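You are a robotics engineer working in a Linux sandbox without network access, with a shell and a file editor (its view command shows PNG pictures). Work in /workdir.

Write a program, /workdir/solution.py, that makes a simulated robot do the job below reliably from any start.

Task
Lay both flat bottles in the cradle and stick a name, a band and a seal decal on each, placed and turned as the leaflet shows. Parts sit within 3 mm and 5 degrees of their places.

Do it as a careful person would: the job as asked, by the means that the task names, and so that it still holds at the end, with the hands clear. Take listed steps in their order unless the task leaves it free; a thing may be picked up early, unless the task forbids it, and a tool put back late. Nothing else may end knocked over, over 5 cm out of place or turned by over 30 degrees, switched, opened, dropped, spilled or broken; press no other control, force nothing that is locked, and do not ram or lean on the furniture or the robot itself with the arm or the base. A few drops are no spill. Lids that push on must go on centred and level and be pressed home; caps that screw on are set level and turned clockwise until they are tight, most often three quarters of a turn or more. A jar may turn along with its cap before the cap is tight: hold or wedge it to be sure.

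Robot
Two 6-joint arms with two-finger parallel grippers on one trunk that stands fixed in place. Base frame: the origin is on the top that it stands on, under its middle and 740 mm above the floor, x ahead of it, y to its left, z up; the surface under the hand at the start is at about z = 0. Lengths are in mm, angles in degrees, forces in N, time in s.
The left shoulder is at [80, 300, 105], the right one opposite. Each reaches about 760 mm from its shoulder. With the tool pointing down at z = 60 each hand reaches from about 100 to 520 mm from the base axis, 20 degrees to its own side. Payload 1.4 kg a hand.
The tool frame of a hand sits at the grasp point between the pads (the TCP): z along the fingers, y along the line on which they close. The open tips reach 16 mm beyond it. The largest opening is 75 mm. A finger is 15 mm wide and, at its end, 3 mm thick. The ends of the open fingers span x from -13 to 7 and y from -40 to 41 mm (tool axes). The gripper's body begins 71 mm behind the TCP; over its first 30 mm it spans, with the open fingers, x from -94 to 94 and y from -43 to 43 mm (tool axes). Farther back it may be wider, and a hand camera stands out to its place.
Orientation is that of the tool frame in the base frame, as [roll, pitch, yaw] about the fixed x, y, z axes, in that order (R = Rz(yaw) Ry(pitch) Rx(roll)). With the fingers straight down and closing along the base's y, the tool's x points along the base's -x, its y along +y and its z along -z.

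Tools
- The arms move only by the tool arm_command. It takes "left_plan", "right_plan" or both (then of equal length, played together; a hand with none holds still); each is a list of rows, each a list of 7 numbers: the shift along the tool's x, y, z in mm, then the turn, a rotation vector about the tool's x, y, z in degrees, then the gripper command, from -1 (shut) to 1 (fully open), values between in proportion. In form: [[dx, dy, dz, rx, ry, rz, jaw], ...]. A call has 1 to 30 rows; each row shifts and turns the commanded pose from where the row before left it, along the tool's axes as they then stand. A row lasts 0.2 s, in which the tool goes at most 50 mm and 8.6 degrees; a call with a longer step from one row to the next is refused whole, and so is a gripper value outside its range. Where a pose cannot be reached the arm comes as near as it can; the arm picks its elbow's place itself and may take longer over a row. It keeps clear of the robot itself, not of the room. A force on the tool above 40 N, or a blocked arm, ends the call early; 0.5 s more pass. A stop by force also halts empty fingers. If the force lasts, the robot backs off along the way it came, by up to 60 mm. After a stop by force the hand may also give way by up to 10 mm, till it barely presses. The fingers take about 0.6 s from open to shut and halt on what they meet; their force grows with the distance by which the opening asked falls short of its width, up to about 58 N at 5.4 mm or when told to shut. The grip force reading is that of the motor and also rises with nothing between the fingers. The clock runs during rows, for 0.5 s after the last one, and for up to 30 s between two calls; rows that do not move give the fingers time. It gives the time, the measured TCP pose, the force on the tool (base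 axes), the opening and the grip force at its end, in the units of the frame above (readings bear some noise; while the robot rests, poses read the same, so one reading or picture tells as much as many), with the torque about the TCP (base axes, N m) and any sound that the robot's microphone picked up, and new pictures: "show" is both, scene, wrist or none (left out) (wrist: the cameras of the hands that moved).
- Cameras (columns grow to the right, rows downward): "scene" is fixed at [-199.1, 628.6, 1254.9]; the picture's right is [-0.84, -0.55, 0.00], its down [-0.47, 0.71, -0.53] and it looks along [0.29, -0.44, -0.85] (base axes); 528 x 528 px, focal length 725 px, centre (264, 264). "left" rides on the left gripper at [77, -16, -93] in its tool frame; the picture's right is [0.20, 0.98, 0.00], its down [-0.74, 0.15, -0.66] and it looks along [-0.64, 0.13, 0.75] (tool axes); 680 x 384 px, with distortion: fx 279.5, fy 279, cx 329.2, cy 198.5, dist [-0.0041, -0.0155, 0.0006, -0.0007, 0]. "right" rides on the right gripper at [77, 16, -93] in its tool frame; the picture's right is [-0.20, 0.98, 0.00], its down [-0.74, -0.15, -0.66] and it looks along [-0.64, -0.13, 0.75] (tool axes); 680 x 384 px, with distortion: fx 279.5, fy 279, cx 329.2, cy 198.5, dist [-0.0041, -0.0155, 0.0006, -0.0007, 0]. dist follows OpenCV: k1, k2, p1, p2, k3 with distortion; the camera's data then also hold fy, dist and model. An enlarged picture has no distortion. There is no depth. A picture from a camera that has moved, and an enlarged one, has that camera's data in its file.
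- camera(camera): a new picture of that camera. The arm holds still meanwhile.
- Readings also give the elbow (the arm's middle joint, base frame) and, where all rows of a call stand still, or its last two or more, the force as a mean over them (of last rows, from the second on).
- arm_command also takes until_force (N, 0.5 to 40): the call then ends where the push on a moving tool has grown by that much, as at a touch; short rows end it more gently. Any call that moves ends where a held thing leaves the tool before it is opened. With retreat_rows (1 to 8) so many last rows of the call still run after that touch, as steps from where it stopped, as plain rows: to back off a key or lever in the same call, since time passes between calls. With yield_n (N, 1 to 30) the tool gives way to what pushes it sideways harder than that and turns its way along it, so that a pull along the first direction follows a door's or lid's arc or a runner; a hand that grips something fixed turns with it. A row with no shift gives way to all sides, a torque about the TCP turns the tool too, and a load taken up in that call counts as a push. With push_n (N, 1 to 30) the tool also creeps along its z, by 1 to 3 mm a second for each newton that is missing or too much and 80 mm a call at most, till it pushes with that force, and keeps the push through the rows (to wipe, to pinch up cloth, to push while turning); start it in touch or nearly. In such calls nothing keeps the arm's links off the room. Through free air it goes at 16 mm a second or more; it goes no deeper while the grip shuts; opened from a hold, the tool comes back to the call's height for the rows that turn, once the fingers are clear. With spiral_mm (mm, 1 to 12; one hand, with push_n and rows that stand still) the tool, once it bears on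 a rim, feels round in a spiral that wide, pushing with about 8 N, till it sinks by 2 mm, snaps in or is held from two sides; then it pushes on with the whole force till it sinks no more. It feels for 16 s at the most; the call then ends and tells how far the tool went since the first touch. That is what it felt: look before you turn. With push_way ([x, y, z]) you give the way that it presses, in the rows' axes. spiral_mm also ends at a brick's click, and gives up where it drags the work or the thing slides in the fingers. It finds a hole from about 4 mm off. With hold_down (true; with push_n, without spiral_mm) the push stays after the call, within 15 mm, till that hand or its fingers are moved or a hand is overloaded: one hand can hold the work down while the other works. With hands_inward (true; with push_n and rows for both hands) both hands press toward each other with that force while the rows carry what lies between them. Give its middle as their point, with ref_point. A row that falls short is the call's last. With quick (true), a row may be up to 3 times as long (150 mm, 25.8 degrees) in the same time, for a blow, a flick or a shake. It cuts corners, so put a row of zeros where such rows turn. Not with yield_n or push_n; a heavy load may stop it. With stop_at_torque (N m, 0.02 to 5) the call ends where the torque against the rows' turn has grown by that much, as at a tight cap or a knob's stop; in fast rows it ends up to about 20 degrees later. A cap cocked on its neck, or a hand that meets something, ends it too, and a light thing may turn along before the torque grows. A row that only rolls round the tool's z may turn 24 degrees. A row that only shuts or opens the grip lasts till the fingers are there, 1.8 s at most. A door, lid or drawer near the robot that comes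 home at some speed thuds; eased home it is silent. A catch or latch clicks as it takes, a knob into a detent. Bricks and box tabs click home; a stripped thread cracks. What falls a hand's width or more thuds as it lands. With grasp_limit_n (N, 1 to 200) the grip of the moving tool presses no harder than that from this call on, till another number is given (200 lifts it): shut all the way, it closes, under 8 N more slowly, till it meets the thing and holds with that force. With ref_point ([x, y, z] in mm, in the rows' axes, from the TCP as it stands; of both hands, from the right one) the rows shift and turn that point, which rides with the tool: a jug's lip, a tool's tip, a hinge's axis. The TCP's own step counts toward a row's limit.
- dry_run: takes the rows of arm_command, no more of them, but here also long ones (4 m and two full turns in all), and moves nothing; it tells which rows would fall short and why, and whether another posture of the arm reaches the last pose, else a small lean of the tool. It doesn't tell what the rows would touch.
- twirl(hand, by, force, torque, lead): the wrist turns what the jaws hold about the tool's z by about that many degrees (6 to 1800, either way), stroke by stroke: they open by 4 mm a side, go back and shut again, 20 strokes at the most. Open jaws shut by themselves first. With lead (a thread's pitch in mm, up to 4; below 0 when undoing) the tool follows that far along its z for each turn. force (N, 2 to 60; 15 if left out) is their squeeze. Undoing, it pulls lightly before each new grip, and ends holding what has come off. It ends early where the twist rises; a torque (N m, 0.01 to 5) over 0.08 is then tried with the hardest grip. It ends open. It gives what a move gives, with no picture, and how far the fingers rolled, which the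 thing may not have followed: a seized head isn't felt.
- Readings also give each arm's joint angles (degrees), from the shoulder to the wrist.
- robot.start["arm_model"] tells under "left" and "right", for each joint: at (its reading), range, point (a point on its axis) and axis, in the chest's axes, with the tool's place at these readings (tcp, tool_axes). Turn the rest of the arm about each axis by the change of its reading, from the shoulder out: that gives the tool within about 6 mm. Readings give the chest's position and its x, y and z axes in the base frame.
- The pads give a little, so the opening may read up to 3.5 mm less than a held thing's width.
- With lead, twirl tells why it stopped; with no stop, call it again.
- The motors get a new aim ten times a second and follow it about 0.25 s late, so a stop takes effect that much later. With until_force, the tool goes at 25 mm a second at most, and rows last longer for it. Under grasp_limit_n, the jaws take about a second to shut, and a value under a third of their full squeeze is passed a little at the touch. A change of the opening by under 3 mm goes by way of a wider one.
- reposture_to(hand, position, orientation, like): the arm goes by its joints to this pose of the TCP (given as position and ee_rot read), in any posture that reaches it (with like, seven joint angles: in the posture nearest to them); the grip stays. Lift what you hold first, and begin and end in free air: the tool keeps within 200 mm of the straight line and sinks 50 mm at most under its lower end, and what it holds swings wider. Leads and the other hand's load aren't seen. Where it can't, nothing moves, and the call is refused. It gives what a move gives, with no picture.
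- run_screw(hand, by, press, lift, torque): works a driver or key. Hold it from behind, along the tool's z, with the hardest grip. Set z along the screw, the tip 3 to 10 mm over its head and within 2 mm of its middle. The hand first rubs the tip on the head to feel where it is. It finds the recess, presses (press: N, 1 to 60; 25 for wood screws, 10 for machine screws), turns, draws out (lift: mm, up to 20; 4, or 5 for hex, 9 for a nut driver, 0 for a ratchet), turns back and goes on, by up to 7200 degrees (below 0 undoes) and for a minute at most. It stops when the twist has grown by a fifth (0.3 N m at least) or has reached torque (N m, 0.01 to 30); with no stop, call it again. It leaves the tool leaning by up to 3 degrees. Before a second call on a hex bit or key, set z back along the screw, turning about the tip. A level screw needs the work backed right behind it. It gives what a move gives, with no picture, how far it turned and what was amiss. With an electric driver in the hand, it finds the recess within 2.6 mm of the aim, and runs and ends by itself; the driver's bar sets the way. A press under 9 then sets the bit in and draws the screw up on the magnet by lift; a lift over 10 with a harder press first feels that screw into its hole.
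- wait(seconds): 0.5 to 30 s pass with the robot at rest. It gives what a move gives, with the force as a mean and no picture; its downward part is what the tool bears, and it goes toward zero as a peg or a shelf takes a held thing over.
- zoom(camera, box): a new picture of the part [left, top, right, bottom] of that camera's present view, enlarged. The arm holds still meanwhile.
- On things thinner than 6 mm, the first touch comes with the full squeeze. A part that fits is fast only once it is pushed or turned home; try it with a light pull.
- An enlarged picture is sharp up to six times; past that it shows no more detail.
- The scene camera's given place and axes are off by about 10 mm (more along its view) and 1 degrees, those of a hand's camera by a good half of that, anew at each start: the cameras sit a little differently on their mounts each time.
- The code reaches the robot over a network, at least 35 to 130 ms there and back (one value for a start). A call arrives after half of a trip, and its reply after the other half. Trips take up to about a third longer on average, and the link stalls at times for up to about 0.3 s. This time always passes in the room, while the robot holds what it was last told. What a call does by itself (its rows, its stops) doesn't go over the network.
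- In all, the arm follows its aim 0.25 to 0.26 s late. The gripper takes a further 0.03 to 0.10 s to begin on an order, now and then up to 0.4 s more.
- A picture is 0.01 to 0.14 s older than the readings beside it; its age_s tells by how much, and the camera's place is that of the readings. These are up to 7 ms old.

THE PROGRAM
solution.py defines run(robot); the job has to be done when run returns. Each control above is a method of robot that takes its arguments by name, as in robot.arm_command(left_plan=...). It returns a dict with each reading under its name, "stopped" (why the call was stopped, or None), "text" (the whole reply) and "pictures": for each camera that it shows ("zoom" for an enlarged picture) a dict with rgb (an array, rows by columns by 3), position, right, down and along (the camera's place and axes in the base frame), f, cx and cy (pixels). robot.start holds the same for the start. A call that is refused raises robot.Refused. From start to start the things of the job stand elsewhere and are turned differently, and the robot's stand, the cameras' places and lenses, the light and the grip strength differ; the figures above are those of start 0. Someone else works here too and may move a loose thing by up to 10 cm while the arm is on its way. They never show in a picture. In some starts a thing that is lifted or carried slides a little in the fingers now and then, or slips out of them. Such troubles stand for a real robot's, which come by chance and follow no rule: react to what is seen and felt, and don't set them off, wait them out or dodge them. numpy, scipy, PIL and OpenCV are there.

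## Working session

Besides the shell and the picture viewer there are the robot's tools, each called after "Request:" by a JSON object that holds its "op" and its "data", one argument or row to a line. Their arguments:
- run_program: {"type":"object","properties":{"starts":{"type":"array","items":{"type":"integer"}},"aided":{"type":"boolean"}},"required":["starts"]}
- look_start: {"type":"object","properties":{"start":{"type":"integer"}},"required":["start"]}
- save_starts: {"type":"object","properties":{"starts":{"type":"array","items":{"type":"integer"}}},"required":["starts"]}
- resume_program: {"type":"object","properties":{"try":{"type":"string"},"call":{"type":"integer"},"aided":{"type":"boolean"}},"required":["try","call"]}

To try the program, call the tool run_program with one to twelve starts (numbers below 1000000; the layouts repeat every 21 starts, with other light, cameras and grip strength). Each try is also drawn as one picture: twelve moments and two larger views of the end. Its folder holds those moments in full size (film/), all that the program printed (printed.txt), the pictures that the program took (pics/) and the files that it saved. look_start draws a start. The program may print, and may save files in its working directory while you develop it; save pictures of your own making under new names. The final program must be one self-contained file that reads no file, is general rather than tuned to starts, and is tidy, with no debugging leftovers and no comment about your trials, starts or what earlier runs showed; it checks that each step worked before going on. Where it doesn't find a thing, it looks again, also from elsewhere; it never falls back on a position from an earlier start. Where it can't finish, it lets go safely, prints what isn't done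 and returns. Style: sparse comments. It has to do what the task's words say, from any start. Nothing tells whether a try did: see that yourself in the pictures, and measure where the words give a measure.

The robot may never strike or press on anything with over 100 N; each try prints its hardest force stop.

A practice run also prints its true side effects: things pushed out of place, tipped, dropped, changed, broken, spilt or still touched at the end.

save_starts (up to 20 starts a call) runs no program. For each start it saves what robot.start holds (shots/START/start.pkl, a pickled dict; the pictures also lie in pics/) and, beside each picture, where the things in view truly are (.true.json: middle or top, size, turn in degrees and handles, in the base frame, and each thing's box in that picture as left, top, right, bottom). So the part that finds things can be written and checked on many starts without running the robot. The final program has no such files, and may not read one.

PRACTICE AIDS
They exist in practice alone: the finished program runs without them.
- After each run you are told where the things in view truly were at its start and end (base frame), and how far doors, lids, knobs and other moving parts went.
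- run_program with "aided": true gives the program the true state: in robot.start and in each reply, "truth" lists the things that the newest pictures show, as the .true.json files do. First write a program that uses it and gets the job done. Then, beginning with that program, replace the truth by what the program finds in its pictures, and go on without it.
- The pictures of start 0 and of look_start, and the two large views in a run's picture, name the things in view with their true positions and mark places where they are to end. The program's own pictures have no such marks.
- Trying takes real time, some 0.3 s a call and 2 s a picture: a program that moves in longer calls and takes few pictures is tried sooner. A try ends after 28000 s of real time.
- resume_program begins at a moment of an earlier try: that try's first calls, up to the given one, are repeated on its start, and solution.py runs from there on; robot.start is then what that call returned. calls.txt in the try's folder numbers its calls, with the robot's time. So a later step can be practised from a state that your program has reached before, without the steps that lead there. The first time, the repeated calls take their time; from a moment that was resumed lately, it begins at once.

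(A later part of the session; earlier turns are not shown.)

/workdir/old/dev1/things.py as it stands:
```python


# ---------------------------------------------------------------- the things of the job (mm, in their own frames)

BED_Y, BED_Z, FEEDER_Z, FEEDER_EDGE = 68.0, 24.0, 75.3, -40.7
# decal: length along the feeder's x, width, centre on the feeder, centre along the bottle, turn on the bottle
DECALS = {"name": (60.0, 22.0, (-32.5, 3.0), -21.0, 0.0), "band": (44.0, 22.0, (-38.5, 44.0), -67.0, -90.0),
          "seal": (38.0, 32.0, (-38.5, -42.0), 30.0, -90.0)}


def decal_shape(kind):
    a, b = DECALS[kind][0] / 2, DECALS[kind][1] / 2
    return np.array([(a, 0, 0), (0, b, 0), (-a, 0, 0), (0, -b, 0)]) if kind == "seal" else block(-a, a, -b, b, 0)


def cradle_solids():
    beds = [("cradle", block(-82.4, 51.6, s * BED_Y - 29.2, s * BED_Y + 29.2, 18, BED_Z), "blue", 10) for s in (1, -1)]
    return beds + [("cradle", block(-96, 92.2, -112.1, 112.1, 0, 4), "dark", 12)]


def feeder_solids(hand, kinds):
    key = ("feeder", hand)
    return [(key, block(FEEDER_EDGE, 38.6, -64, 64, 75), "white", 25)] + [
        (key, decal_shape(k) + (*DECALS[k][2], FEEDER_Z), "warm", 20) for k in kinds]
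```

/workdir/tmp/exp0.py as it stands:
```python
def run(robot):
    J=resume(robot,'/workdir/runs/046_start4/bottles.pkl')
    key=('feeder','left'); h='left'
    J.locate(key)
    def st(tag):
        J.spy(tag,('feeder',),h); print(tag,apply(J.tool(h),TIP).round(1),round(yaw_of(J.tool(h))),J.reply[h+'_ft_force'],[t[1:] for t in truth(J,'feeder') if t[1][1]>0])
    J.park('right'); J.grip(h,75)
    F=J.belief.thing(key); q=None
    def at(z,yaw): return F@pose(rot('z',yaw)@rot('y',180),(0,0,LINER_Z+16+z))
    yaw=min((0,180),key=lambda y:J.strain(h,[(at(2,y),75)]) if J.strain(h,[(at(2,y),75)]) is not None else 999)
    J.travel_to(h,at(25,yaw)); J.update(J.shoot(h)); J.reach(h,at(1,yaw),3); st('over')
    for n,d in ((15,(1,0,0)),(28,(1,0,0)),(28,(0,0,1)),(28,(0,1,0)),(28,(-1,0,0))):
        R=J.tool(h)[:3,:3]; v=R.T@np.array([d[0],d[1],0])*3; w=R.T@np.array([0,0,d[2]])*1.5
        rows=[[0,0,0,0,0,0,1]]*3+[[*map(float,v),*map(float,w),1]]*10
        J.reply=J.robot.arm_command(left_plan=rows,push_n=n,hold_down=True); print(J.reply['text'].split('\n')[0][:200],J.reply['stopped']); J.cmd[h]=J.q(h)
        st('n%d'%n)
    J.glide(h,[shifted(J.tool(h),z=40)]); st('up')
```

```bash
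cd /workdir && ls && wc -l dev/*.py tmp/common.py tmp/exp0.py && cat go.sh mk.sh && cat tmp/common.py
```

```text
dev
go.sh
mk.sh
old
pics
runs
shots
solution.py
start0
tmp
    90 dev/arm0.py
   206 dev/belief.py
   110 dev/bottles.py
    46 dev/cam.py
   241 dev/decals.py
    98 dev/devtools.py
   100 dev/edge.py
   130 dev/eyes.py
   100 dev/kin.py
    19 dev/layouts.py
     6 dev/load.py
   185 dev/move.py
   227 dev/plan.py
    72 dev/prints.py
   246 dev/rig1.py
   129 dev/room.py
   113 dev/scout.py
   117 dev/things.py
    32 tmp/common.py
    17 tmp/exp0.py
  2284 total
cd /workdir; sed 's/^def run(/def run0(/' tmp/exp0.py | cat tmp/common.py - > tmp/exp.py
cat >> tmp/exp.py <<'F'
def run(robot):
    import traceback
    try: run0(robot)
    except Exception as e:
        print('EXC',repr(e)[:200],[(f.name,f.lineno) for f in traceback.extract_tb(e.__traceback__)][-4:])
F
sh mk.sh; python -c "import solution"
cd /workdir; for f in kin room cam edge things prints belief move eyes plan scout bottles decals $EXTRA devtools; do cat dev/$f.py; done > solution.py; cat tmp/exp.py >> solution.py; python -m pyflakes solution.py 2>/dev/null | head
class Dev(Labeller):
    def spy(self,tag,decal,h):
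        v=self.shoot(h,apply(self.tool(h),[TIP+(i,j,k) for i in (-30,30) for j in (-25,25) for k in (-15,30)]))
        t=[x for x in truth(self,decal[0])]; p=self.tool(h)[:3,3]; t=min(t,key=lambda x:np.linalg.norm(np.array(x[1])-p)) if t else None
        keep('spy_'+tag,v.rgb); note('spy',tag,t and (np.array(t[1]).astype(int).tolist(),t[2],t[3]),'gap',self.opening(h),'tip',apply(self.tool(h),TIP).round(1),'F',self.reply[h+'_ft_force'])
def resume(robot,path):
    J=restore(Dev,robot,path)
    for h in SIDE:
        if h not in J.holding: J.cmd[h]=J.q(h); J.resync(h)
    return J
def release(J,decal,P,press,gap=6):
    h,kind=P.hand,decal[0]; F=fold_frame(J.on_bottle(decal),kind)
    if press: J.bear(h,press); J.spy('pressed',decal,h)
    J.grip(h,gap); J.spy('open',decal,h); del J.holding[h]
    T=J.tool(h); z=apply(inv(F)@T,TIP)[2]
    T=shifted(T,*(F[:3,:3]@(-DECALS[kind].flap-4,0,max(0,6-z))))
    J.glide(h,[T],2); J.spy('off',decal,h)
    J.glide(h,[shifted(T,z=25)],5); J.update(J.shoot(h)); J.spy('end',decal,h); J.measure(h,decal,J.on_bottle(decal))
def attach(robot,path):
    J=restore(Dev,robot,path)
    for h in SIDE: J.cmd[h]=J.q(h); J.gap[h]=J.opening(h) if J.opening(h)>1 else 0
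    J.adrift=set(); return J
def tr(J,decal,h):
    r=J.robot.zoom(camera=h,box=[250,150,420,246]); t=truth(J,decal[0]); p=J.tool(h)[:3,3]
    t=min(t,key=lambda x:np.linalg.norm(np.array(x[1])-p)) if t else None
    return t and (np.array(t[1]).astype(int).tolist(),t[2],t[3])
def creep(J,decal,h,d,n,tag=''):
    F=fold_frame(J.on_bottle(decal),decal[0])
    for k in range(n):
        T=shifted(forward(h,J.cmd[h]),*(F[:3,:3]@np.array(d,float))); q=inverse(h,T); J.send(h,[(q+J.cmd[h])/2,q,q,q])
        lag=F[:3,:3].T@tip_error(forward(h,J.q(h)),forward(h,J.cmd[h]))[:3]
        note('creep',tag,'tip',apply(inv(F)@J.tool(h),TIP).round(1),'lag',lag.round(1),(J.cmd[h]-J.q(h)).round(1),'F',(F[:3,:3].T@J.reply[h+'_ft_force']).round(1),tr(J,decal,h))
```

```bash
cd /workdir && cat dev/kin.py dev/room.py dev/cam.py dev/edge.py
```

```text
import copy
import itertools
import math
from collections import namedtuple

import cv2
import numpy as np
from scipy.optimize import least_squares
from scipy.spatial.transform import Rotation

SIDE = {"left": 1, "right": -1}
OTHER = {"left": "right", "right": "left"}
LIMITS = np.array([[-148, 148], [-88, 118], [2, 175], [-88, 88], [2, 178], [-118, 118]], float)
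WRIST_TO_TCP = np.array([44.0, 0.0, 166.3])


def rot(axis, deg):
    c, s = math.cos(math.radians(deg)), math.sin(math.radians(deg))
    if axis == "x":
        return np.array([[1, 0, 0], [0, c, -s], [0, s, c]])
    if axis == "y":
        return np.array([[c, 0, s], [0, 1, 0], [-s, 0, c]])
    return np.array([[c, -s, 0], [s, c, 0], [0, 0, 1]])


def pose(R=None, p=(0, 0, 0)):
    T = np.eye(4)
    if R is not None:
        T[:3, :3] = R
    T[:3, 3] = p
    return T


def flat_pose(x, y, yaw, z=0.0):
    return pose(rot("z", yaw), (x, y, z))


def inv(T):
    return pose(T[:3, :3].T, -T[:3, :3].T @ T[:3, 3])


def apply(T, pts):
    return np.asarray(pts, float) @ T[:3, :3].T + T[:3, 3]


def twist(v):
    """Pose from a shift (mm) and a rotation vector (degrees)."""
    return pose(cv2.Rodrigues(np.radians(np.asarray(v[3:6], float)))[0], v[:3])


def untwist(T):
    return np.r_[T[:3, 3], np.degrees(Rotation.from_matrix(T[:3, :3]).as_rotvec())]


def yaw_of(T):
    return math.degrees(math.atan2(T[1, 0], T[0, 0]))


def wrap(deg):
    return (deg + 180.0) % 360.0 - 180.0


def link_frames(hand, q):
    """Frames after each joint, and the tool frame."""
    s = SIDE[hand]
    T1 = pose(rot("z", -s * q[0]), (60, 300 * s, 105))
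    T2 = T1 @ pose(rot("y", q[1]), (20, 0, 0))
    T3 = T2 @ pose(rot("y", q[2]), (0, 0, 264))
    T4 = T3 @ pose(rot("y", q[3]), (-60, 0, 245))
    T5 = T4 @ pose(rot("x", s * (90 - q[4])), (0, 0, 74))
    T6 = T5 @ pose(rot("z", -s * q[5]))
    return [T1, T2, T3, T4, T5, T6, T6 @ pose(None, WRIST_TO_TCP)]


def forward(hand, q):
    return link_frames(hand, q)[-1]


def inverse(hand, T):
    """Joint angles with the elbow up, or None where the wrist is out of reach."""
    s = SIDE[hand]
    w = T[:3, 3] - T[:3, :3] @ WRIST_TO_TCP - (60, 300 * s, 105)
    az = math.degrees(math.atan2(w[1], w[0]))
    M = rot("z", -az) @ T[:3, :3]
    side = math.degrees(math.asin(np.clip(-M[1, 2], -1, 1)))
    pitch = math.degrees(math.atan2(M[0, 2], M[2, 2]))
    pitch = (pitch + 30) % 360 - 30
    roll = math.degrees(math.atan2(M[1, 0], M[1, 1]))
    r = math.hypot(w[0], w[1]) - 20 - 74 * math.sin(math.radians(pitch))
    z = w[2] - 74 * math.cos(math.radians(pitch))
    a, b, d = 264.0, math.hypot(60, 245), math.hypot(r, z)
    if not abs(a - b) + 1 < d < a + b - 1:
        return None
    q2 = math.degrees(math.atan2(r, z) - math.acos((a * a + d * d - b * b) / (2 * a * d)))
    q3 = math.degrees(math.acos((d * d - a * a - b * b) / (2 * a * b)) + math.atan2(60, 245))
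    return np.array([-s * az, q2, q3, pitch - q2 - q3, 90 - s * side, -s * roll])


def joint_room(q):
    return -99.0 if q is None else float(min((q - LIMITS[:, 0]).min(), (LIMITS[:, 1] - q).min()))


# ---------------------------------------------------------------- clearance and paths

LINK_BALLS = [  # frame index, centre, radius
    (0, (0, 0, -65), 45), (0, (12, 0, -5), 50),
    (1, (0, 0, 55), 38), (1, (0, 0, 100), 34), (1, (0, 0, 145), 34), (1, (0, 0, 190), 36), (1, (0, 0, 230), 42),
    (2, (0, 0, 0), 48), (2, (-45, 0, 45), 42), (2, (-60, 0, 95), 30), (2, (-60, 0, 140), 28),
    (2, (-60, 0, 185), 30), (3, (0, 0, 0), 42), (3, (-35, 0, 40), 26), (3, (-58, 0, 74), 34),
    (3, (-82, 0, 74), 33), (5, (0, 0, 0), 34), (5, (0, 0, 32), 31), (5, (0, 0, 60), 31),
]
BODY_BALLS = [((x, y, -80), 15) for x in (-78, -52, -27, -3) for y in (-30, 0, 30)] + [
    ((-78, 0, -103), 16), ((5, 0, -120), 9), ((30, -6, -114), 9), ((55, -12, -108), 11), ((82, -17, -100), 19)]
BLADE_BALLS = [((1, 1.5, 11), 6), ((-1, 2, 1), 8), ((-3, 3, -11), 10), ((-3, 5, -26), 10), ((-18, 5, -26), 10),
               ((-3, 8, -43), 11), ((-28, 8, -43), 13), ((-3, 10, -60), 12), ((-28, 10, -60), 13),
               ((-52, 10, -58), 13), ((-75, 10, -64), 11)]
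MAST = np.array([(0, 0, 10, 52), (0, 0, 55, 42)] + [(-0.36 * (z - 70), 0, z, 27) for z in range(90, 560, 30)], float)
N_LINK = len(LINK_BALLS)
N_TIP = 10  # the last balls are the ends of the two fingers
_link_frame = np.array([b[0] for b in LINK_BALLS])
_link_point = np.array([b[1] for b in LINK_BALLS], float)


def hand_balls(hand, gap):
    blades = [(c[0], s * (c[1] + gap / 2), c[2], r) for c, r in BLADE_BALLS[::-1] for s in (1, -1)]
    return np.array([(c[0], c[1] * SIDE[hand], c[2], r) for c, r in BODY_BALLS] + blades, float)


def arm_balls(hand, q, tool):
    F = np.array(link_frames(hand, q))
    G = F[_link_frame]
    links = np.einsum("nij,nj->ni", G[:, :3, :3], _link_point) + G[:, :3, 3]
    return np.c_[np.r_[links, apply(F[-1], tool[:, :3])], np.r_[[b[2] for b in LINK_BALLS], tool[:, 3]]]


def ball_gaps(a, b):
    d = np.sqrt(((a[:, None, :3] - b[None, :, :3]) ** 2).sum(2))
    return (d - a[:, 3:] - b[:, 3]).min(1)


class Space:
    """Free space of one arm among boxes (pose, half sizes), the mast, the table and the other arm."""

    def __init__(self, hand, boxes, other, tool, base=np.eye(4), bias=np.zeros(6)):
        self.hand, self.tool, self.base, self.bias = hand, tool, base, bias
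        self.into = np.array([inv(T) for T, _ in boxes])
        self.half = np.array([h for _, h in boxes], float)
        self.fixed = np.r_[MAST, other]

    def distance(self, p):
        out = np.abs(p @ self.into[:, :3, :3].transpose(0, 2, 1) + self.into[:, None, :3, 3]) - self.half[:, None]
        d = np.linalg.norm(np.maximum(out, 0), axis=2) + np.minimum(out.max(2), 0)
        return np.minimum(d.min(0), p[:, 2])

    def room_gaps(self, q):
        b = arm_balls(self.hand, q + self.bias, self.tool)[2:]
        return self.distance(apply(self.base, b[:, :3])) - b[:, 3]

    def robot_gaps(self, q):
        b = arm_balls(self.hand, q, self.tool)
        gaps = ball_gaps(b[2:], self.fixed)
        gaps[11:] = np.minimum(gaps[11:], ball_gaps(b[13:], b[:7]))
        gaps[N_LINK - 2:] = np.minimum(gaps[N_LINK - 2:], ball_gaps(b[N_LINK:], b[7:11]))
        return gaps

    def clearance(self, q, tips=True):
        if joint_room(q) < 1.5:
            return -99.0
        room = self.room_gaps(q)
        return float(min(room.min() if tips else room[:-N_TIP].min(), self.robot_gaps(q).min() - 4))

    def line_free(self, a, b, need):
        n = int(np.abs((b - a) * (1, 1, 1, 0.7, 0.5, 0.4)).max() / 1.6) + 1
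        order = sorted(range(1, n + 1), key=lambda k: -(k & -k))
        return all(self.clearance(a + (b - a) * k / n) >= need(a + (b - a) * k / n) for k in order)

    def path(self, start, goal, margin=18.0):
        """Joint path by two growing trees; the margin is relaxed close to tight ends."""
        ends = [(q, min(self.clearance(q), margin) - 1.5) for q in (start, goal)]

        def need(q):
            return min([margin] + [c + 0.8 * max(np.abs(q - e).max() - 3, 0) for e, c in ends])

        if self.line_free(start, goal, need):
            return [start, goal]
        rng = np.random.default_rng(1)
        low = np.maximum(np.minimum(start, goal) - (35, 45, 35, 50, 40, 50), LIMITS[:, 0] + 4)
        high = np.minimum(np.maximum(start, goal) + (35, 15, 25, 25, 40, 50), LIMITS[:, 1] - 4)
        trees = [([start], [-1]), ([goal], [-1])]

        def grow(tree, target, reach):
            nodes, parents = tree
            i = int(np.argmin(np.linalg.norm(np.array(nodes) - target, axis=1)))
            step = target - nodes[i]
            new = nodes[i] + step * min(1.0, reach / (np.linalg.norm(step) + 1e-9))
            if not self.line_free(nodes[i], new, need):
                return False
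            nodes.append(new)
            parents.append(i)
            return True

        def chain(tree):
            i, out = len(tree[0]) - 1, []
            while i >= 0:
                out.append(tree[0][i])
                i = tree[1][i]
            return out

        for k in range(900):
            a, b = trees[k % 2], trees[1 - k % 2]
            if grow(a, rng.uniform(low, high), rng.choice((12, 30, 60))) and grow(b, a[0][-1], 1e3):
                way = chain(trees[0])[::-1] + chain(trees[1])[1:]
                break
        else:
            return None
        for _ in range(25):
            if len(way) < 3:
                break
            i, j = sorted(rng.choice(len(way) - 1, 2, replace=False))
            a, b = (way[n] + (way[n + 1] - way[n]) * rng.choice((0, rng.random(), 1)) for n in (i, j))
            if self.line_free(a, b, need):
                way = way[:i + 1] + [a, b] + way[j + 1:]
                way = [q for n, q in enumerate(way) if n == 0 or np.abs(q - way[n - 1]).max() > 1e-6]
        return way


def box(T, low, high):
    low, high = np.array(low, float), np.array(high, float)
    return T @ pose(None, (low + high) / 2), (high - low) / 2


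# ---------------------------------------------------------------- pictures

class View:
    """A picture with its lens; `told` is the camera's pose as the robot reports it."""

    def __init__(self, pic, stance=None):
        self.rgb = np.asarray(pic["rgb"])
        self.f = np.array([pic["f"], pic.get("fy", pic["f"])], float)
        self.c = np.array([pic["cx"], pic["cy"]], float) - 0.5
        self.dist = np.array(pic["dist"], float) if pic.get("dist") is not None else np.zeros(5)
        u, _, vt = np.linalg.svd(np.c_[pic["right"], pic["down"], pic["along"]])
        self.told = pose(u @ vt, pic["position"])
        self.size = np.array(self.rgb.shape[1::-1])
        self.stance, self.maps = stance, {}
        self.mask, self.screens, self.balls = np.zeros(self.rgb.shape[:2], np.float32), [], MAST

    def pixel(self, P):
        """Pixels of points given in the camera's frame."""
        xy = P[..., :2] / np.maximum(P[..., 2:], 1e-3)
        if self.dist.any():
            k1, k2, p1, p2, k3 = self.dist
            x, y = xy[..., 0], xy[..., 1]
            r2 = np.minimum(x * x + y * y, 2.6)
            k = 1 + r2 * (k1 + r2 * (k2 + r2 * k3))
            xy = np.stack([x * k + 2 * p1 * x * y + p2 * (r2 + 2 * x * x),
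                           y * k + p1 * (r2 + 2 * y * y) + 2 * p2 * x * y], -1)
        return xy * self.f + self.c

    def rays(self, uv):
        K = np.array([[self.f[0], 0, self.c[0]], [0, self.f[1], self.c[1]], [0, 0, 1]])
        xy = cv2.undistortPoints(np.asarray(uv, float).reshape(-1, 1, 2), K, self.dist).reshape(-1, 2)
        return np.c_[xy, np.ones(len(xy))]

    def inside(self, uv, edge=1):
        return ((uv >= edge) & (uv <= self.size - 1 - edge)).all(-1)


def sample(img, uv):
    uv = np.asarray(uv, np.float32)
    flat = uv.reshape(-1, 2)
    pad = 1000 - len(flat) % 1000
    grid = np.pad(flat, ((0, pad), (0, 0))).reshape(-1, 1000, 2)
    out = cv2.remap(img, grid, None, cv2.INTER_LINEAR, borderMode=cv2.BORDER_REPLICATE)
    return out.reshape(-1, *img.shape[2:])[:len(flat)].reshape(*uv.shape[:-1], *img.shape[2:])


def colour_map(view, name):
    """A picture in which things of the named colour are high."""
    if name not in view.maps:
        r, g, b = np.moveaxis(view.rgb.astype(np.float32), 2, 0)
        view.maps[name] = cv2.GaussianBlur({
            "blue": lambda: b - 0.5 * (r + g),
            "red": lambda: 150 * (r - 0.5 * (g + b)) / (r + 60),
            "warm": lambda: r - b,
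            "gold": lambda: np.minimum(r, g) - b,
            "white": lambda: np.minimum(np.minimum(r, g), b),
            "dark": lambda: -(r + g + b) / 3,
        }[name](), (0, 0), 0.6)
    return view.maps[name]


def colour_slope(view, name, blur):
    """Gradient of a colour map, scaled so that a step edge gives its height."""
    if (name, blur) not in view.maps:
        smooth = cv2.GaussianBlur(colour_map(view, name), (0, 0), blur)
        view.maps[name, blur] = np.dstack(np.gradient(smooth)[::-1]) * np.float32(2.5 * blur + 1)
    return view.maps[name, blur]


def block(x0, x1, y0, y1, z0, z1=None):
    zs = (z0,) if z1 is None else (z0, z1)
    return np.array([(x, y, z) for z in zs for x, y in ((x0, y0), (x1, y0), (x1, y1), (x0, y1))], float)


def outline(view, T, corners, spacing=4.0):
    """Points on the silhouette of a convex solid, with their outward normals in the picture."""
    P, none = apply(T, corners), (np.zeros((0, 3)), np.zeros((0, 2)))
    if P[:, 2].min() < 8:
        return none
    xy = P[:, :2] / P[:, 2:]
    i = cv2.convexHull(xy.astype(np.float32), returnPoints=False).ravel()
    j = np.roll(i, -1)
    run = np.r_[0, np.cumsum(np.linalg.norm(xy[j] - xy[i], axis=1) * view.f[0])]
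    at = np.arange(spacing / 2, run[-1], max(spacing, run[-1] / 400))
    if len(at) < 3:
        return none
    k = np.searchsorted(run, at) - 1
    i, j, s = i[k], j[k], (at - run[k]) / (run[k + 1] - run[k])
    t = (s * P[i, 2] / (s * P[i, 2] + (1 - s) * P[j, 2]))[:, None]
    Q = P[i] + (P[j] - P[i]) * t
    uv = view.pixel(Q)
    d = view.pixel(Q + (P[j] - P[i]) * 1e-3) - uv
    normal = np.c_[d[:, 1], -d[:, 0]] / (np.linalg.norm(d, axis=1)[:, None] + 1e-12)
    keep = view.inside(uv, 3) & ((Q[:, :2] ** 2).sum(1) < 2.4 * Q[:, 2] ** 2)
    return (corners[i] + (corners[j] - corners[i]) * t)[keep], normal[keep]


def behind_boxes(Q, boxes):
    """Which points lie behind one of the boxes; all in the camera's frame."""
    out = np.zeros(len(Q), bool)
    for T, half in boxes:
        a, d = -T[:3, 3] @ T[:3, :3], Q @ T[:3, :3]
        d = np.where(np.abs(d) < 1e-9, 1e-9, d)
        t0, t1 = (-half - a) / d, (half - a) / d
        enter, leave = np.minimum(t0, t1).max(1), np.maximum(t0, t1).min(1)
        out |= (enter < leave) & (leave > 0) & (enter < 1 - 1.5 / np.linalg.norm(d, axis=1))
    return out


def behind_balls(Q, balls):
    t = np.clip(Q @ balls[:, :3].T / (Q ** 2).sum(1)[:, None], 0, 1)
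    return (np.linalg.norm(Q[:, None] * t[..., None] - balls[:, :3], axis=2) < balls[:, 3]).any(1)


def find_edges(img, uv, normal, reach, least):
    """Offsets along the normals to where the picture falls most steeply, with how steeply."""
    steps = np.arange(-reach - 2, reach + 2.01, 0.5)
    along = np.c_[-normal[:, 1], normal[:, 0]]
    line = uv[:, None] + normal[:, None] * steps[None, :, None]
    profile = sum(sample(img, line + along[:, None] * k) for k in (-1, 0, 1)) / 3
    fall = (profile[:, :-4] - profile[:, 4:] + profile[:, 1:-3] - profile[:, 3:-1]) / 1.5
    steps = steps[2:-2]
    peak = (fall[:, 1:-1] >= fall[:, :-2]) & (fall[:, 1:-1] >= fall[:, 2:])
    k = np.argmax(fall[:, 1:-1] * peak * np.exp(-0.7 * (steps[1:-1] / reach) ** 2), axis=1) + 1
    n = np.arange(len(uv))
    a, b, c = fall[n, k - 1], fall[n, k], fall[n, k + 1]
    offset = steps[k] + 0.25 * np.clip((a - c) / np.minimum(a - 2 * b + c, -1e-6), -1, 1)
    return offset, np.where(peak[n, k - 1] & (b > least), b, 0.0)


BLADE = np.array([(7, 0, 16), (7, 3, 16), (-6, 0, 16), (-6, 3, 16), (8, 0, -66), (8, 19, -66), (-60, 0, -50),
                  (-88, 0, -66), (-88, 19, -66)], float)


def finger_mask(view, mount, gap, pad=3.0):
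    """Where the hand's own fingers and rail stand in its picture."""
    mask = np.zeros(view.rgb.shape[:2], np.uint8)
    parts = [(BLADE + (0, gap / 2, 0)) * (1, s, 1) for s in (1, -1)]
    for corners in parts + [block(-90, 10, -gap / 2 - 22, gap / 2 + 22, -80, -62)]:
        P = apply(inv(mount), corners)
        uv = P[:, :2] / np.maximum(P[:, 2:], 5) * view.f + view.c
        cv2.fillConvexPoly(mask, cv2.convexHull(np.clip(uv, -9000, 9000).astype(np.int32)), 1)
    size = 2 * int(pad * view.f[0] / 130) + 1
    return cv2.dilate(mask, np.ones((size, size), np.uint8)).astype(np.float32)
```

```bash
cd /workdir && cat dev/things.py dev/prints.py dev/belief.py
```

```text
# ---------------------------------------------------------------- the things of the job (mm, in their own frames)

Solid = namedtuple("Solid", "key corners colour least cut", defaults=[-1e9])
Decal = namedtuple("Decal", "length width on_feeder along turn flap steepest")

CRADLE = ("cradle",)
THINGS = [CRADLE] + [(kind, side) for kind in ("feeder", "bottle") for side in SIDE]
BED_Y, BED_Z, LINER_Z, FEEDER_EDGE = 68.0, 24.0, 75.0, -40.7
DECALS = {"name": Decal(60.0, 22.0, (-32.5, 3.0), -21.0, 0.0, 20.0, 70),
          "band": Decal(44.0, 22.0, (-38.5, 44.0), -67.0, -90.0, 14.7, 55),
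          "seal": Decal(38.0, 32.0, (-38.5, -42.0), 30.0, -90.0, 12.7, 55)}
FINGER = np.array([(5, 0, 16), (5, 1.8, 16), (-7, 2, 16), (-7, 0, 16),
                   (7, 0, -6), (7, 5.1, -6), (-19.4, 5.8, -6), (-19.4, -1.3, -6)])
# cuts across the bottle's body: place along it, half width, half height, radius of the corners
BOTTLE_CUTS = [(-87, 25.4, 13.7, 4.5), (-86, 28.1, 16.3, 6.2), (-84, 28.6, 17, 6.8), (51.3, 28.6, 17, 6.8),
               (55, 26.8, 16, 4), (59.7, 21.5, 14.8, 4), (61, 14.3, 13.9, 4)]


def bottle_shape(cuts=BOTTLE_CUTS):
    turns = np.radians([0, 30, 60, 90])
    return np.array([(x, s * (w - r + r * math.cos(a)), 17 + t * (h - r + r * math.sin(a)))
                     for x, w, h, r in cuts for a in turns for s in (1, -1) for t in (1, -1)])


BOTTLE = bottle_shape()


def decal_shape(kind):
    a, b = DECALS[kind].length / 2, DECALS[kind].width / 2
    return np.array([(a, 0, 0), (0, b, 0), (-a, 0, 0), (0, -b, 0)]) if kind == "seal" else block(-a, a, -b, b, 0)


def finger_solids(hand, gap):
    return [Solid(("fingers", hand), (FINGER + (0, gap / 2, 0)) * (1, s, 1), "dark", 10, -3.0) for s in (1, -1)]


def cradle_solids(free):
    beds = [Solid(CRADLE, block(-82.4, 51.6, -29.2, 29.2, 18, BED_Z) + (0, SIDE[s] * BED_Y, 0), "blue", 10) for s in free]
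    return beds + [Solid(CRADLE, block(-96, 92.2, -112.1, 112.1, 0, 4), "dark", 12)]


def feeder_solids(key, stock):
    return [Solid(key, block(FEEDER_EDGE, 38.6, -64, 64, LINER_Z), "white", 25)] + [
        Solid(key, apply(T, decal_shape(kind)), "warm", 20) for kind, T in stock if kind != "seal"]


def screens_of(key):
    """Boxes just inside a thing, which hide what lies behind it."""
    here = np.eye(4)
    if key[0] == "feeder":
        return [box(here, (-38, -63, 0), (37, 63, 73))]
    if key[0] != "cradle":
        return [box(here, (-85, -26, 2), (50, 26, 32))]
    guides = [box(here, (x - 9, y - 4, 0), (x + 9, y + 4, 42)) for x in (40, -72) for y in (102, 34, -34, -102)]
    return guides + [box(here, (-92, y - 23, 0), (-85, y + 23, 42)) for y in (BED_Y, -BED_Y)]


# ---------------------------------------------------------------- finding things in a plan view

CELL = 3.0
PLAN = np.stack(np.meshgrid(np.arange(-30, 600, CELL), np.arange(-660, 660, CELL), indexing="ij"), -1)


def plan_view(view, camera, z):
    """How much each cell of a level plane looks red, blue, white or warm: 0 to 1, and where it is in sight."""
    Q = apply(inv(camera), np.dstack([PLAN, np.full(PLAN.shape[:2], z)]))
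    uv = view.pixel(Q)
    seen = view.inside(uv) & ((Q[..., :2] ** 2).sum(2) < 2.4 * Q[..., 2] ** 2) & (Q[..., 2] > 0)
    seen &= sample(view.mask, uv) < 0.5
    r, g, b = np.moveaxis(sample(cv2.GaussianBlur(view.rgb.astype(np.float32), (0, 0), 0.9), uv), 2, 0)
    pale = np.minimum(np.minimum(r, g), b)
    near = seen & (PLAN[..., 0] < 380) & (np.abs(PLAN[..., 1]) < 540) & (np.maximum(r, b) < 1.6 * pale)
    table = np.percentile(pale[near], 55) if near.sum() > 200 else 110.0
    looks = {"red": ((r - np.maximum(g, b)) / (r + 20) - 0.22) / 0.15,
             "blue": ((b - np.maximum(r, g)) / (b + 15) - 0.2) / 0.15,
             "white": (pale / table - 1.15) / 0.25, "warm": ((r - b) / (r + 20) - 0.2) / 0.15}
    return {name: np.clip(v, 0, 1).astype(np.float32) for name, v in looks.items()}, seen


def pattern(kind, stock=()):
    """Level of a thing's top, and rectangles (x0, x1, y0, y1) that must (+) or must not (-) have a look."""
    if kind == "bottle":
        return 24.0, [("red", -1, (-97, 71, -40, 40)), ("red", 1, (-87, 61, -30, 30))]
    if kind == "cradle":
        return BED_Z, [("blue", w, (-82 - e, 52 + e, y - 29 - e, y + 29 + e)) for y in (BED_Y, -BED_Y)
                       for w, e in ((-1, 10), (1, 0))]
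    if kind == "leaflet":
        return 2.0, [("white", -1, (-24, 12, -240, 240)), ("white", 1, (0, 18, -210, 210))]
    parts = [("white", -1, (-51, 49, -74, 74)), ("white", 1, (-41, 39, -64, 64))]
    for kind, T in stock:
        corners = apply(T, decal_shape(kind) * (0.5 if kind == "seal" else 1))
        bounds = (corners[:, 0].min(), corners[:, 0].max(), corners[:, 1].min(), corners[:, 1].max())
        parts += [("white", -2, bounds)] if kind == "seal" else [("white", 0, bounds), ("warm", 2, bounds)]
    return LINER_Z, parts


def best_match(plans, parts, yaws, region):
    """Place (x, y, yaw) where the pattern fits best, and how well, from 0 to 1 for a whole and flawless one."""
    n = int(max(math.hypot(max(map(abs, r[:2])), max(map(abs, r[2:]))) for *_, r in parts) / CELL) + 1
    u, v = np.meshgrid(*[np.arange(-n, n + 1) * CELL] * 2, indexing="ij")
    count = np.maximum(sum(seen for _, seen in plans), 1)
    signs = {name: (sum((2 * looks[name] - 1) * seen for looks, seen in plans) / count).astype(np.float32)
             for name, *_ in parts}
    best = (-1.0, None)
    for yaw in yaws:
        c, s = math.cos(math.radians(yaw)), math.sin(math.radians(yaw))
        x, y = c * u + s * v, c * v - s * u
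        kernels = {name: np.zeros(u.shape, np.float32) for name in signs}
        for name, weight, (x0, x1, y0, y1) in parts:
            kernels[name][(x >= x0) & (x <= x1) & (y >= y0) & (y <= y1)] = weight
        score = sum(cv2.filter2D(signs[name], -1, k, borderType=cv2.BORDER_CONSTANT) for name, k in kernels.items())
        score = np.where(region, score, -1e9) / sum(np.abs(k).sum() for k in kernels.values())
        i = np.unravel_index(np.argmax(score), score.shape)
        best = max(best, (float(score[i]), (*PLAN[i], yaw)), key=lambda b: b[0])
    return best


# ---------------------------------------------------------------- finding a decal by its gold print

FINE = 3.0  # cells to the mm


def cells(a, b):
    x, y = np.meshgrid(np.arange(-round(a * FINE), round(a * FINE) + 1), np.arange(-round(b * FINE), round(b * FINE) + 1))
    return np.dstack([x, y, 0 * x]) / FINE


def within(kind, p, margin):
    a, b = DECALS[kind].length / 2, DECALS[kind].width / 2
    x, y = np.abs(p[..., 0]), np.abs(p[..., 1])
    return (x * b + y * a - a * b) / math.hypot(a, b) < margin if kind == "seal" else np.maximum(x - a, y - b) < margin


def relief(img):
    return cv2.GaussianBlur(img, (0, 0), 0.35 * FINE) - cv2.GaussianBlur(img, (0, 0), 1.8 * FINE)


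def gold_at(view, T, p):
    """The gold in a picture at points of a frame, and which of them are in sight."""
    uv = view.pixel(apply(T, p))
    return sample(colour_map(view, "gold"), uv), view.inside(uv) & (sample(view.mask, uv) < 0.5)


class Print:
    """A decal's look, taken from a picture in which its pose T is known."""

    def __init__(self, kind, view, T):
        self.kind, self.p = kind, cells(DECALS[kind].length / 2 + 3, DECALS[kind].width / 2 + 3)
        gold, seen = gold_at(view, T, self.p)
        inside = within(kind, self.p, 0.2)
        self.look = relief(gold * inside)
        self.quality = float(self.look[within(kind, self.p, -1)].std() * seen[inside].all())
        keep("print", 128 + 4 * self.look)

    def find(self, view, T, reach=9.0, held=False):
        """How well the print is seen near the pose T, its (x, y, turn) there, and the height of a held one's fold.

        Of a held decal the far third lies flat, the middle third rises to the fold, and the flap doesn't count."""
        d = DECALS[self.kind]
        used = within(self.kind, self.p, 2) & (self.p[..., 0] > (1.5 - d.flap / 2 if held else -99))
        rise = np.clip(0.5 - self.p[..., :1] / d.flap, 0, 1.2) * (0, 0, held)
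        field = cells(self.p[-1, -1, 0] + reach, self.p[-1, -1, 1] + reach)
        look, best = (self.look * used).astype(np.float32), (0.0, np.zeros(4))
        for turn in np.arange(-1.6 * reach, 1.7 * reach, 2.4):
            gold, seen = gold_at(view, T @ flat_pose(0, 0, turn), field)
            img = relief(gold) * seen
            power = cv2.matchTemplate(img * img, used.astype(np.float32), cv2.TM_CCORR) + 0.5 * used.sum()
            score = cv2.matchTemplate(img, look, cv2.TM_CCORR) / np.sqrt(power * (look ** 2).sum())
            j, i = np.unravel_index(np.argmax(score), score.shape)
            if score[j, i] > best[0]:
                shift = rot("z", turn)[:2, :2] @ (np.array([i, j]) / FINE - reach)
                best = float(score[j, i]), np.r_[shift, turn, 1.0]

        def misfit(v):
            gold, seen = gold_at(view, T @ flat_pose(*v[:3]), self.p + rise * v[3])
            img = (relief(gold) * seen)[used]
            return np.r_[img / (np.linalg.norm(img) + 1e-6) - look[used] / np.linalg.norm(look), 0.04 * (v[3] - 1)]

        if best[0] < 0.25:
            return best[0], np.zeros(3), 0.0
        v = best[1]
        for _ in range(8):
            J = np.array([(misfit(v + e) - misfit(v - e)) / 0.3 for e in 0.15 * np.eye(4)]).T
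            v = v - np.clip(1.5 * np.linalg.lstsq(J, misfit(v), rcond=None)[0], -1, 1)
            v[3] = max(v[3], -0.3)
        keep("match", np.vstack([128 + 4 * relief(gold_at(view, T @ flat_pose(*v[:3]), self.p + rise * v[3])[0]), 128 + 4 * look]))
        return float(1 - (misfit(v)[:-1] ** 2).sum() / 2), v[:3], float(v[3])


# ---------------------------------------------------------------- where things and hands truly are

Fit = namedtuple("Fit", "x P hits surprise")
MASSES = [(1, (0, 0, 130), 1.3), (2, (-50, 0, 125), 1.0), (3, (-40, 0, 60), 0.45), (4, (0, 0, 0), 0.4),
          (5, (5, 0, 85), 0.7)]


def gravity_torque(hand, q):
    F, s = link_frames(hand, q), SIDE[hand]
    axes = [-s * F[0][:3, 2], F[1][:3, 1], F[2][:3, 1], F[3][:3, 1], -s * F[4][:3, 0], -s * F[5][:3, 2]]
    torque = np.zeros(6)
    for k, centre, mass in MASSES:
        p = apply(F[k], centre)
        for j in range(k + 1):
            d = p - F[j][:3, 3]
            torque[j] += 0.00981 * mass * (d[0] * axes[j][1] - d[1] * axes[j][0])
    return torque


class Stance:
    """An arm as its motors read it; `lag` is command less reading."""

    def __init__(self, hand, q, lag=np.zeros(6), gap=75.0):
        self.hand, self.q, self.gap = hand, q, gap
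        self.load, self.push = gravity_torque(hand, q), np.tanh(lag / 0.2)


class Belief:
    """Kalman filter over the arms' errors, the cameras' mounts and the places of things."""

    def __init__(self, mounts):
        self.mounts, self.at, self.rest, self.known = mounts, {}, {}, set()
        self.x, self.P, self.prior = np.zeros(0), np.zeros((0, 0)), np.zeros(0)
        for h in SIDE:
            self.set((h, "base"), (4, 4, 4, 0.9, 0.9, 0.9))
            self.set((h, "joint"), (1.2, 0.8, 1.0, 1.3, 1.3, 1.3))
            self.set((h, "sag"), (0.01, 0.06, 0.08, 0.3, 0.4, 0.4), (0, 0.06, 0.05, 0.4, 0.4, 0.4))
            self.set((h, "play"), (0.06,) * 6, (-0.14, -0.05, -0.04, -0.06, -0.05, -0.07))
            self.set((h, "mount"), (4, 4, 11, 0.6, 0.6, 0.6))
            self.set((h, "now"), (0.1,) * 6)

    def set(self, key, sigma, value=0.0):
        if key not in self.at:
            n = len(self.x)
            self.at[key] = np.arange(n, n + len(sigma))
            self.x, self.P, self.prior = (np.pad(a, (0, len(sigma))) for a in (self.x, self.P, self.prior))
        i = self.at[key]
        self.x[i], self.P[i], self.P[:, i] = value, 0, 0
        self.P[i, i], self.prior[i] = np.square(sigma), sigma if key[0] in SIDE else 30
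        self.known.add(key)

    def doubt(self, keep):
        """Keeps only this share of what the pictures have told, before they are gone through again."""
        P = np.linalg.inv(keep * np.linalg.inv(self.P) + (1 - keep) * np.diag(self.prior ** -2))
        self.P = (P + P.T) / 2

    def forget(self, key):
        """The states stay in place, unused until the thing is set anew."""
        self.known.discard(key)

    def loosen(self, key, sigma):
        i = self.at[key]
        self.P[i, i] += np.square(sigma)

    def moved(self, hand, degrees):
        """The part of an arm's error that no model covers fades as the arm moves."""
        i, keep = self.at[hand, "now"], math.exp(-degrees / 25) * 0.9
        self.x[i] *= keep
        self.P[i] *= keep
        self.P[:, i] *= keep
        self.P[i, i] += 0.1 ** 2 * (1 - keep ** 2)

    def base(self, hand, x):
        foot = pose(None, (60, 300 * SIDE[hand], 0))
        return foot @ twist(x[self.at[hand, "base"]]) @ inv(foot)

    def bias(self, st, x):
        part = {k: x[self.at[st.hand, k]] for k in ("joint", "sag", "play", "now")}
        return part["joint"] + part["now"] + part["sag"] * st.load + part["play"] * st.push

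    def tool(self, st, x=None):
        x = self.x if x is None else x
        return self.base(st.hand, x) @ forward(st.hand, st.q + self.bias(st, x))

    def joints(self, hand, T, lag=np.zeros(6)):
        """Readings at which the tool is truly at T."""
        q = inverse(hand, inv(self.base(hand, self.x)) @ T)
        return None if q is None else q - self.bias(Stance(hand, q, lag), self.x)

    def mount(self, hand, x=None):
        return self.mounts[hand] @ twist((self.x if x is None else x)[self.at[hand, "mount"]])

    def camera(self, view, x=None):
        return self.tool(view.stance, x) @ self.mount(view.stance.hand, x)

    def thing(self, key, x=None):
        """A lying thing's pose in the room; a held one's pose in the tool's frame."""
        v = (self.x if x is None else x)[self.at[key]]
        return self.rest[key] @ twist(v) if key[0] == "held" else flat_pose(*v, self.rest.get(key, 0.0))

    def seen_from(self, view, key, x=None):
        x = self.x if x is None else x
        if key[0] in ("fingers", "held"):
            T = inv(self.mount(key[1], x))
            return T @ self.thing(key, x) if key[0] == "held" else T
        return inv(self.camera(view, x)) @ self.thing(key, x)

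    def slope(self, view, key):
        """How a thing's pose in the camera's frame changes with the state."""
        parts = [key] if key in self.at else []
        parts += [(view.stance.hand, k) for k in ("mount", "base", "joint", "sag", "play", "now")]
        J, back = np.zeros((6, len(self.x))), inv(self.seen_from(view, key))
        for i in np.concatenate([self.at[k] for k in parts]):
            x = self.x.copy()
            x[i] += 0.01
            D = self.seen_from(view, key, x) @ back
            J[:, i] = np.r_[D[:3, 3], D[2, 1], D[0, 2], D[1, 0]] / 0.01
        return J

    def attach(self, view, key):
        """A thing that was just placed by a picture shares the error of that picture's camera."""
        J, i = self.slope(view, key), self.at[key]
        weight = np.c_[np.eye(3), np.cross(np.eye(3), self.seen_from(view, key)[:3, 3]).T]
        weight = np.r_[weight, np.c_[np.zeros((3, 3)), 60 * np.eye(3)]]
        own, F = weight @ J[:, i], np.eye(len(self.x))
        J[:, i] = 0
        F[i] -= np.linalg.lstsq(own, weight @ J, rcond=None)[0]
        self.P = F @ self.P @ F.T

    def covered(self, view, Q, x=None):
        """Which points, given in the camera's frame, are hidden by fingers, arms or things."""
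        boxes = [(self.seen_from(view, key, x) @ T, half) for key, (T, half) in view.screens]
        balls = np.c_[apply(inv(self.camera(view, x)), view.balls[:, :3]), view.balls[:, 3]]
        return (sample(view.mask, view.pixel(Q)) > 0.5) | behind_boxes(Q, boxes) | behind_balls(Q, balls)

    def contours(self, view, solids, x):
        """For each solid, the points of its outline that should be in sight."""
        out = []
        for solid in solids:
            T = self.seen_from(view, solid.key, x)
            p, normal = outline(view, T, solid.corners)
            ok = p[:, 2] > solid.cut
            if solid.key[0] != "fingers" and len(p):
                ok &= ~self.covered(view, apply(T, p), x)
            if ok.any():
                out.append((solid, p[ok], normal[ok], view.pixel(apply(T, p[ok]))))
        return out

    def gradient(self, view, key, p, normal, x, slopes):
        Q = apply(self.seen_from(view, key, x), p)
        g = np.c_[normal, -(normal * Q[:, :2]).sum(1) / Q[:, 2]] * view.f[0] / Q[:, 2:]
        return view.pixel(Q), np.c_[g, np.cross(Q, g)] @ slopes[key]

    def search(self, view, solids, slopes):
        """Tries out the few ways in which the picture is most uncertain; gives the best state and its roughness."""
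        parts = self.contours(view, solids, self.x)
        if sum(len(p) for _, p, _, _ in parts) < 12:
            return self.x, 0.0
        J = np.concatenate([np.stack([self.gradient(view, s.key, p, n * 0 + e, self.x, slopes)[1] for e in np.eye(2)], 1)
                            for s, p, n, _ in parts])
        root = np.linalg.cholesky(self.P)
        U, S, Vt = np.linalg.svd(J.reshape(-1, len(self.x)) @ root, full_matrices=False)
        spread = S / math.sqrt(len(J))
        n = min(int((spread > 2).sum()), 4)
        if not n:
            return self.x, 3 * spread[0]
        step = max(2.5, (np.prod(6.6 * spread[:n]) / 30000) ** (1 / n))
        z = np.stack(np.meshgrid(*[np.arange(-int(3.3 * s / step), int(3.3 * s / step) + 1) * step / s
                                   for s in spread[:n]]), -1).reshape(-1, n)
        z = z[(z ** 2).sum(1) < 11].astype(np.float32)
        modes, score, k = (U[:, :n] * S[:n]).reshape(-1, 2, n).astype(np.float32), -0.4 * (z ** 2).sum(1), 0
        every = len(J) // 160 + 1
        for solid, p, normal, uv in parts:
            at = uv[::every].astype(np.float32) + np.einsum("nij,hj->hni", modes[k:k + len(p):every], z)
            fall = -(sample(colour_slope(view, solid.colour, 0.6 * step), at) * normal[::every]).sum(2)
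            score += np.clip(fall / (2 * solid.least), -0.3, 1).sum(1)
            k += len(p)
        return self.x + root @ Vt[:n].T @ z[np.argmax(score)], 1.5 * step + 3 * spread[n]

    def fit(self, view, solids):
        """State and covariance that agree with the picture, and for each thing how many of its edge points did."""
        slopes = {k: self.slope(view, k) for k in {s.key for s in solids}}
        x, reach = self.search(view, solids, slopes)
        x, reach, info = x.copy(), min(max(reach, 4.0), 14.0), np.linalg.inv(self.P)
        while True:
            found, hits = [], {}
            for solid, p, normal, uv in self.contours(view, solids, x):
                offset, steep = find_edges(colour_map(view, solid.colour), uv, normal, reach, solid.least)
                good = steep > 0
                found.append((solid.key, p[good], normal[good], (uv + normal * offset[:, None])[good], len(p)))
            for scale in (reach / 2.5, reach / 4, reach / 5):
                H, pull, hits = info.copy(), info @ (x - self.x), {}
                for key, p, normal, edge, tried in found:
                    uv, J = self.gradient(view, key, p, normal, x, slopes)
                    r = ((uv - edge) * normal).sum(1)
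                    w = 1 / (1 + (r / scale) ** 2) ** 1.5 / (2.5 * scale) ** 2
                    H += J.T @ (J * w[:, None])
                    pull += J.T @ (w * r)
                    hits[key] = hits.get(key, 0) + np.array([(np.abs(r) < 1.1).sum(), tried])
                x -= np.linalg.solve(H, pull)
            if reach <= 2.5:
                P = np.linalg.inv(H)
                return Fit(x, (P + P.T) / 2, hits, float((x - self.x) @ info @ (x - self.x)))
            reach = max(2.5, reach * 0.6)
```

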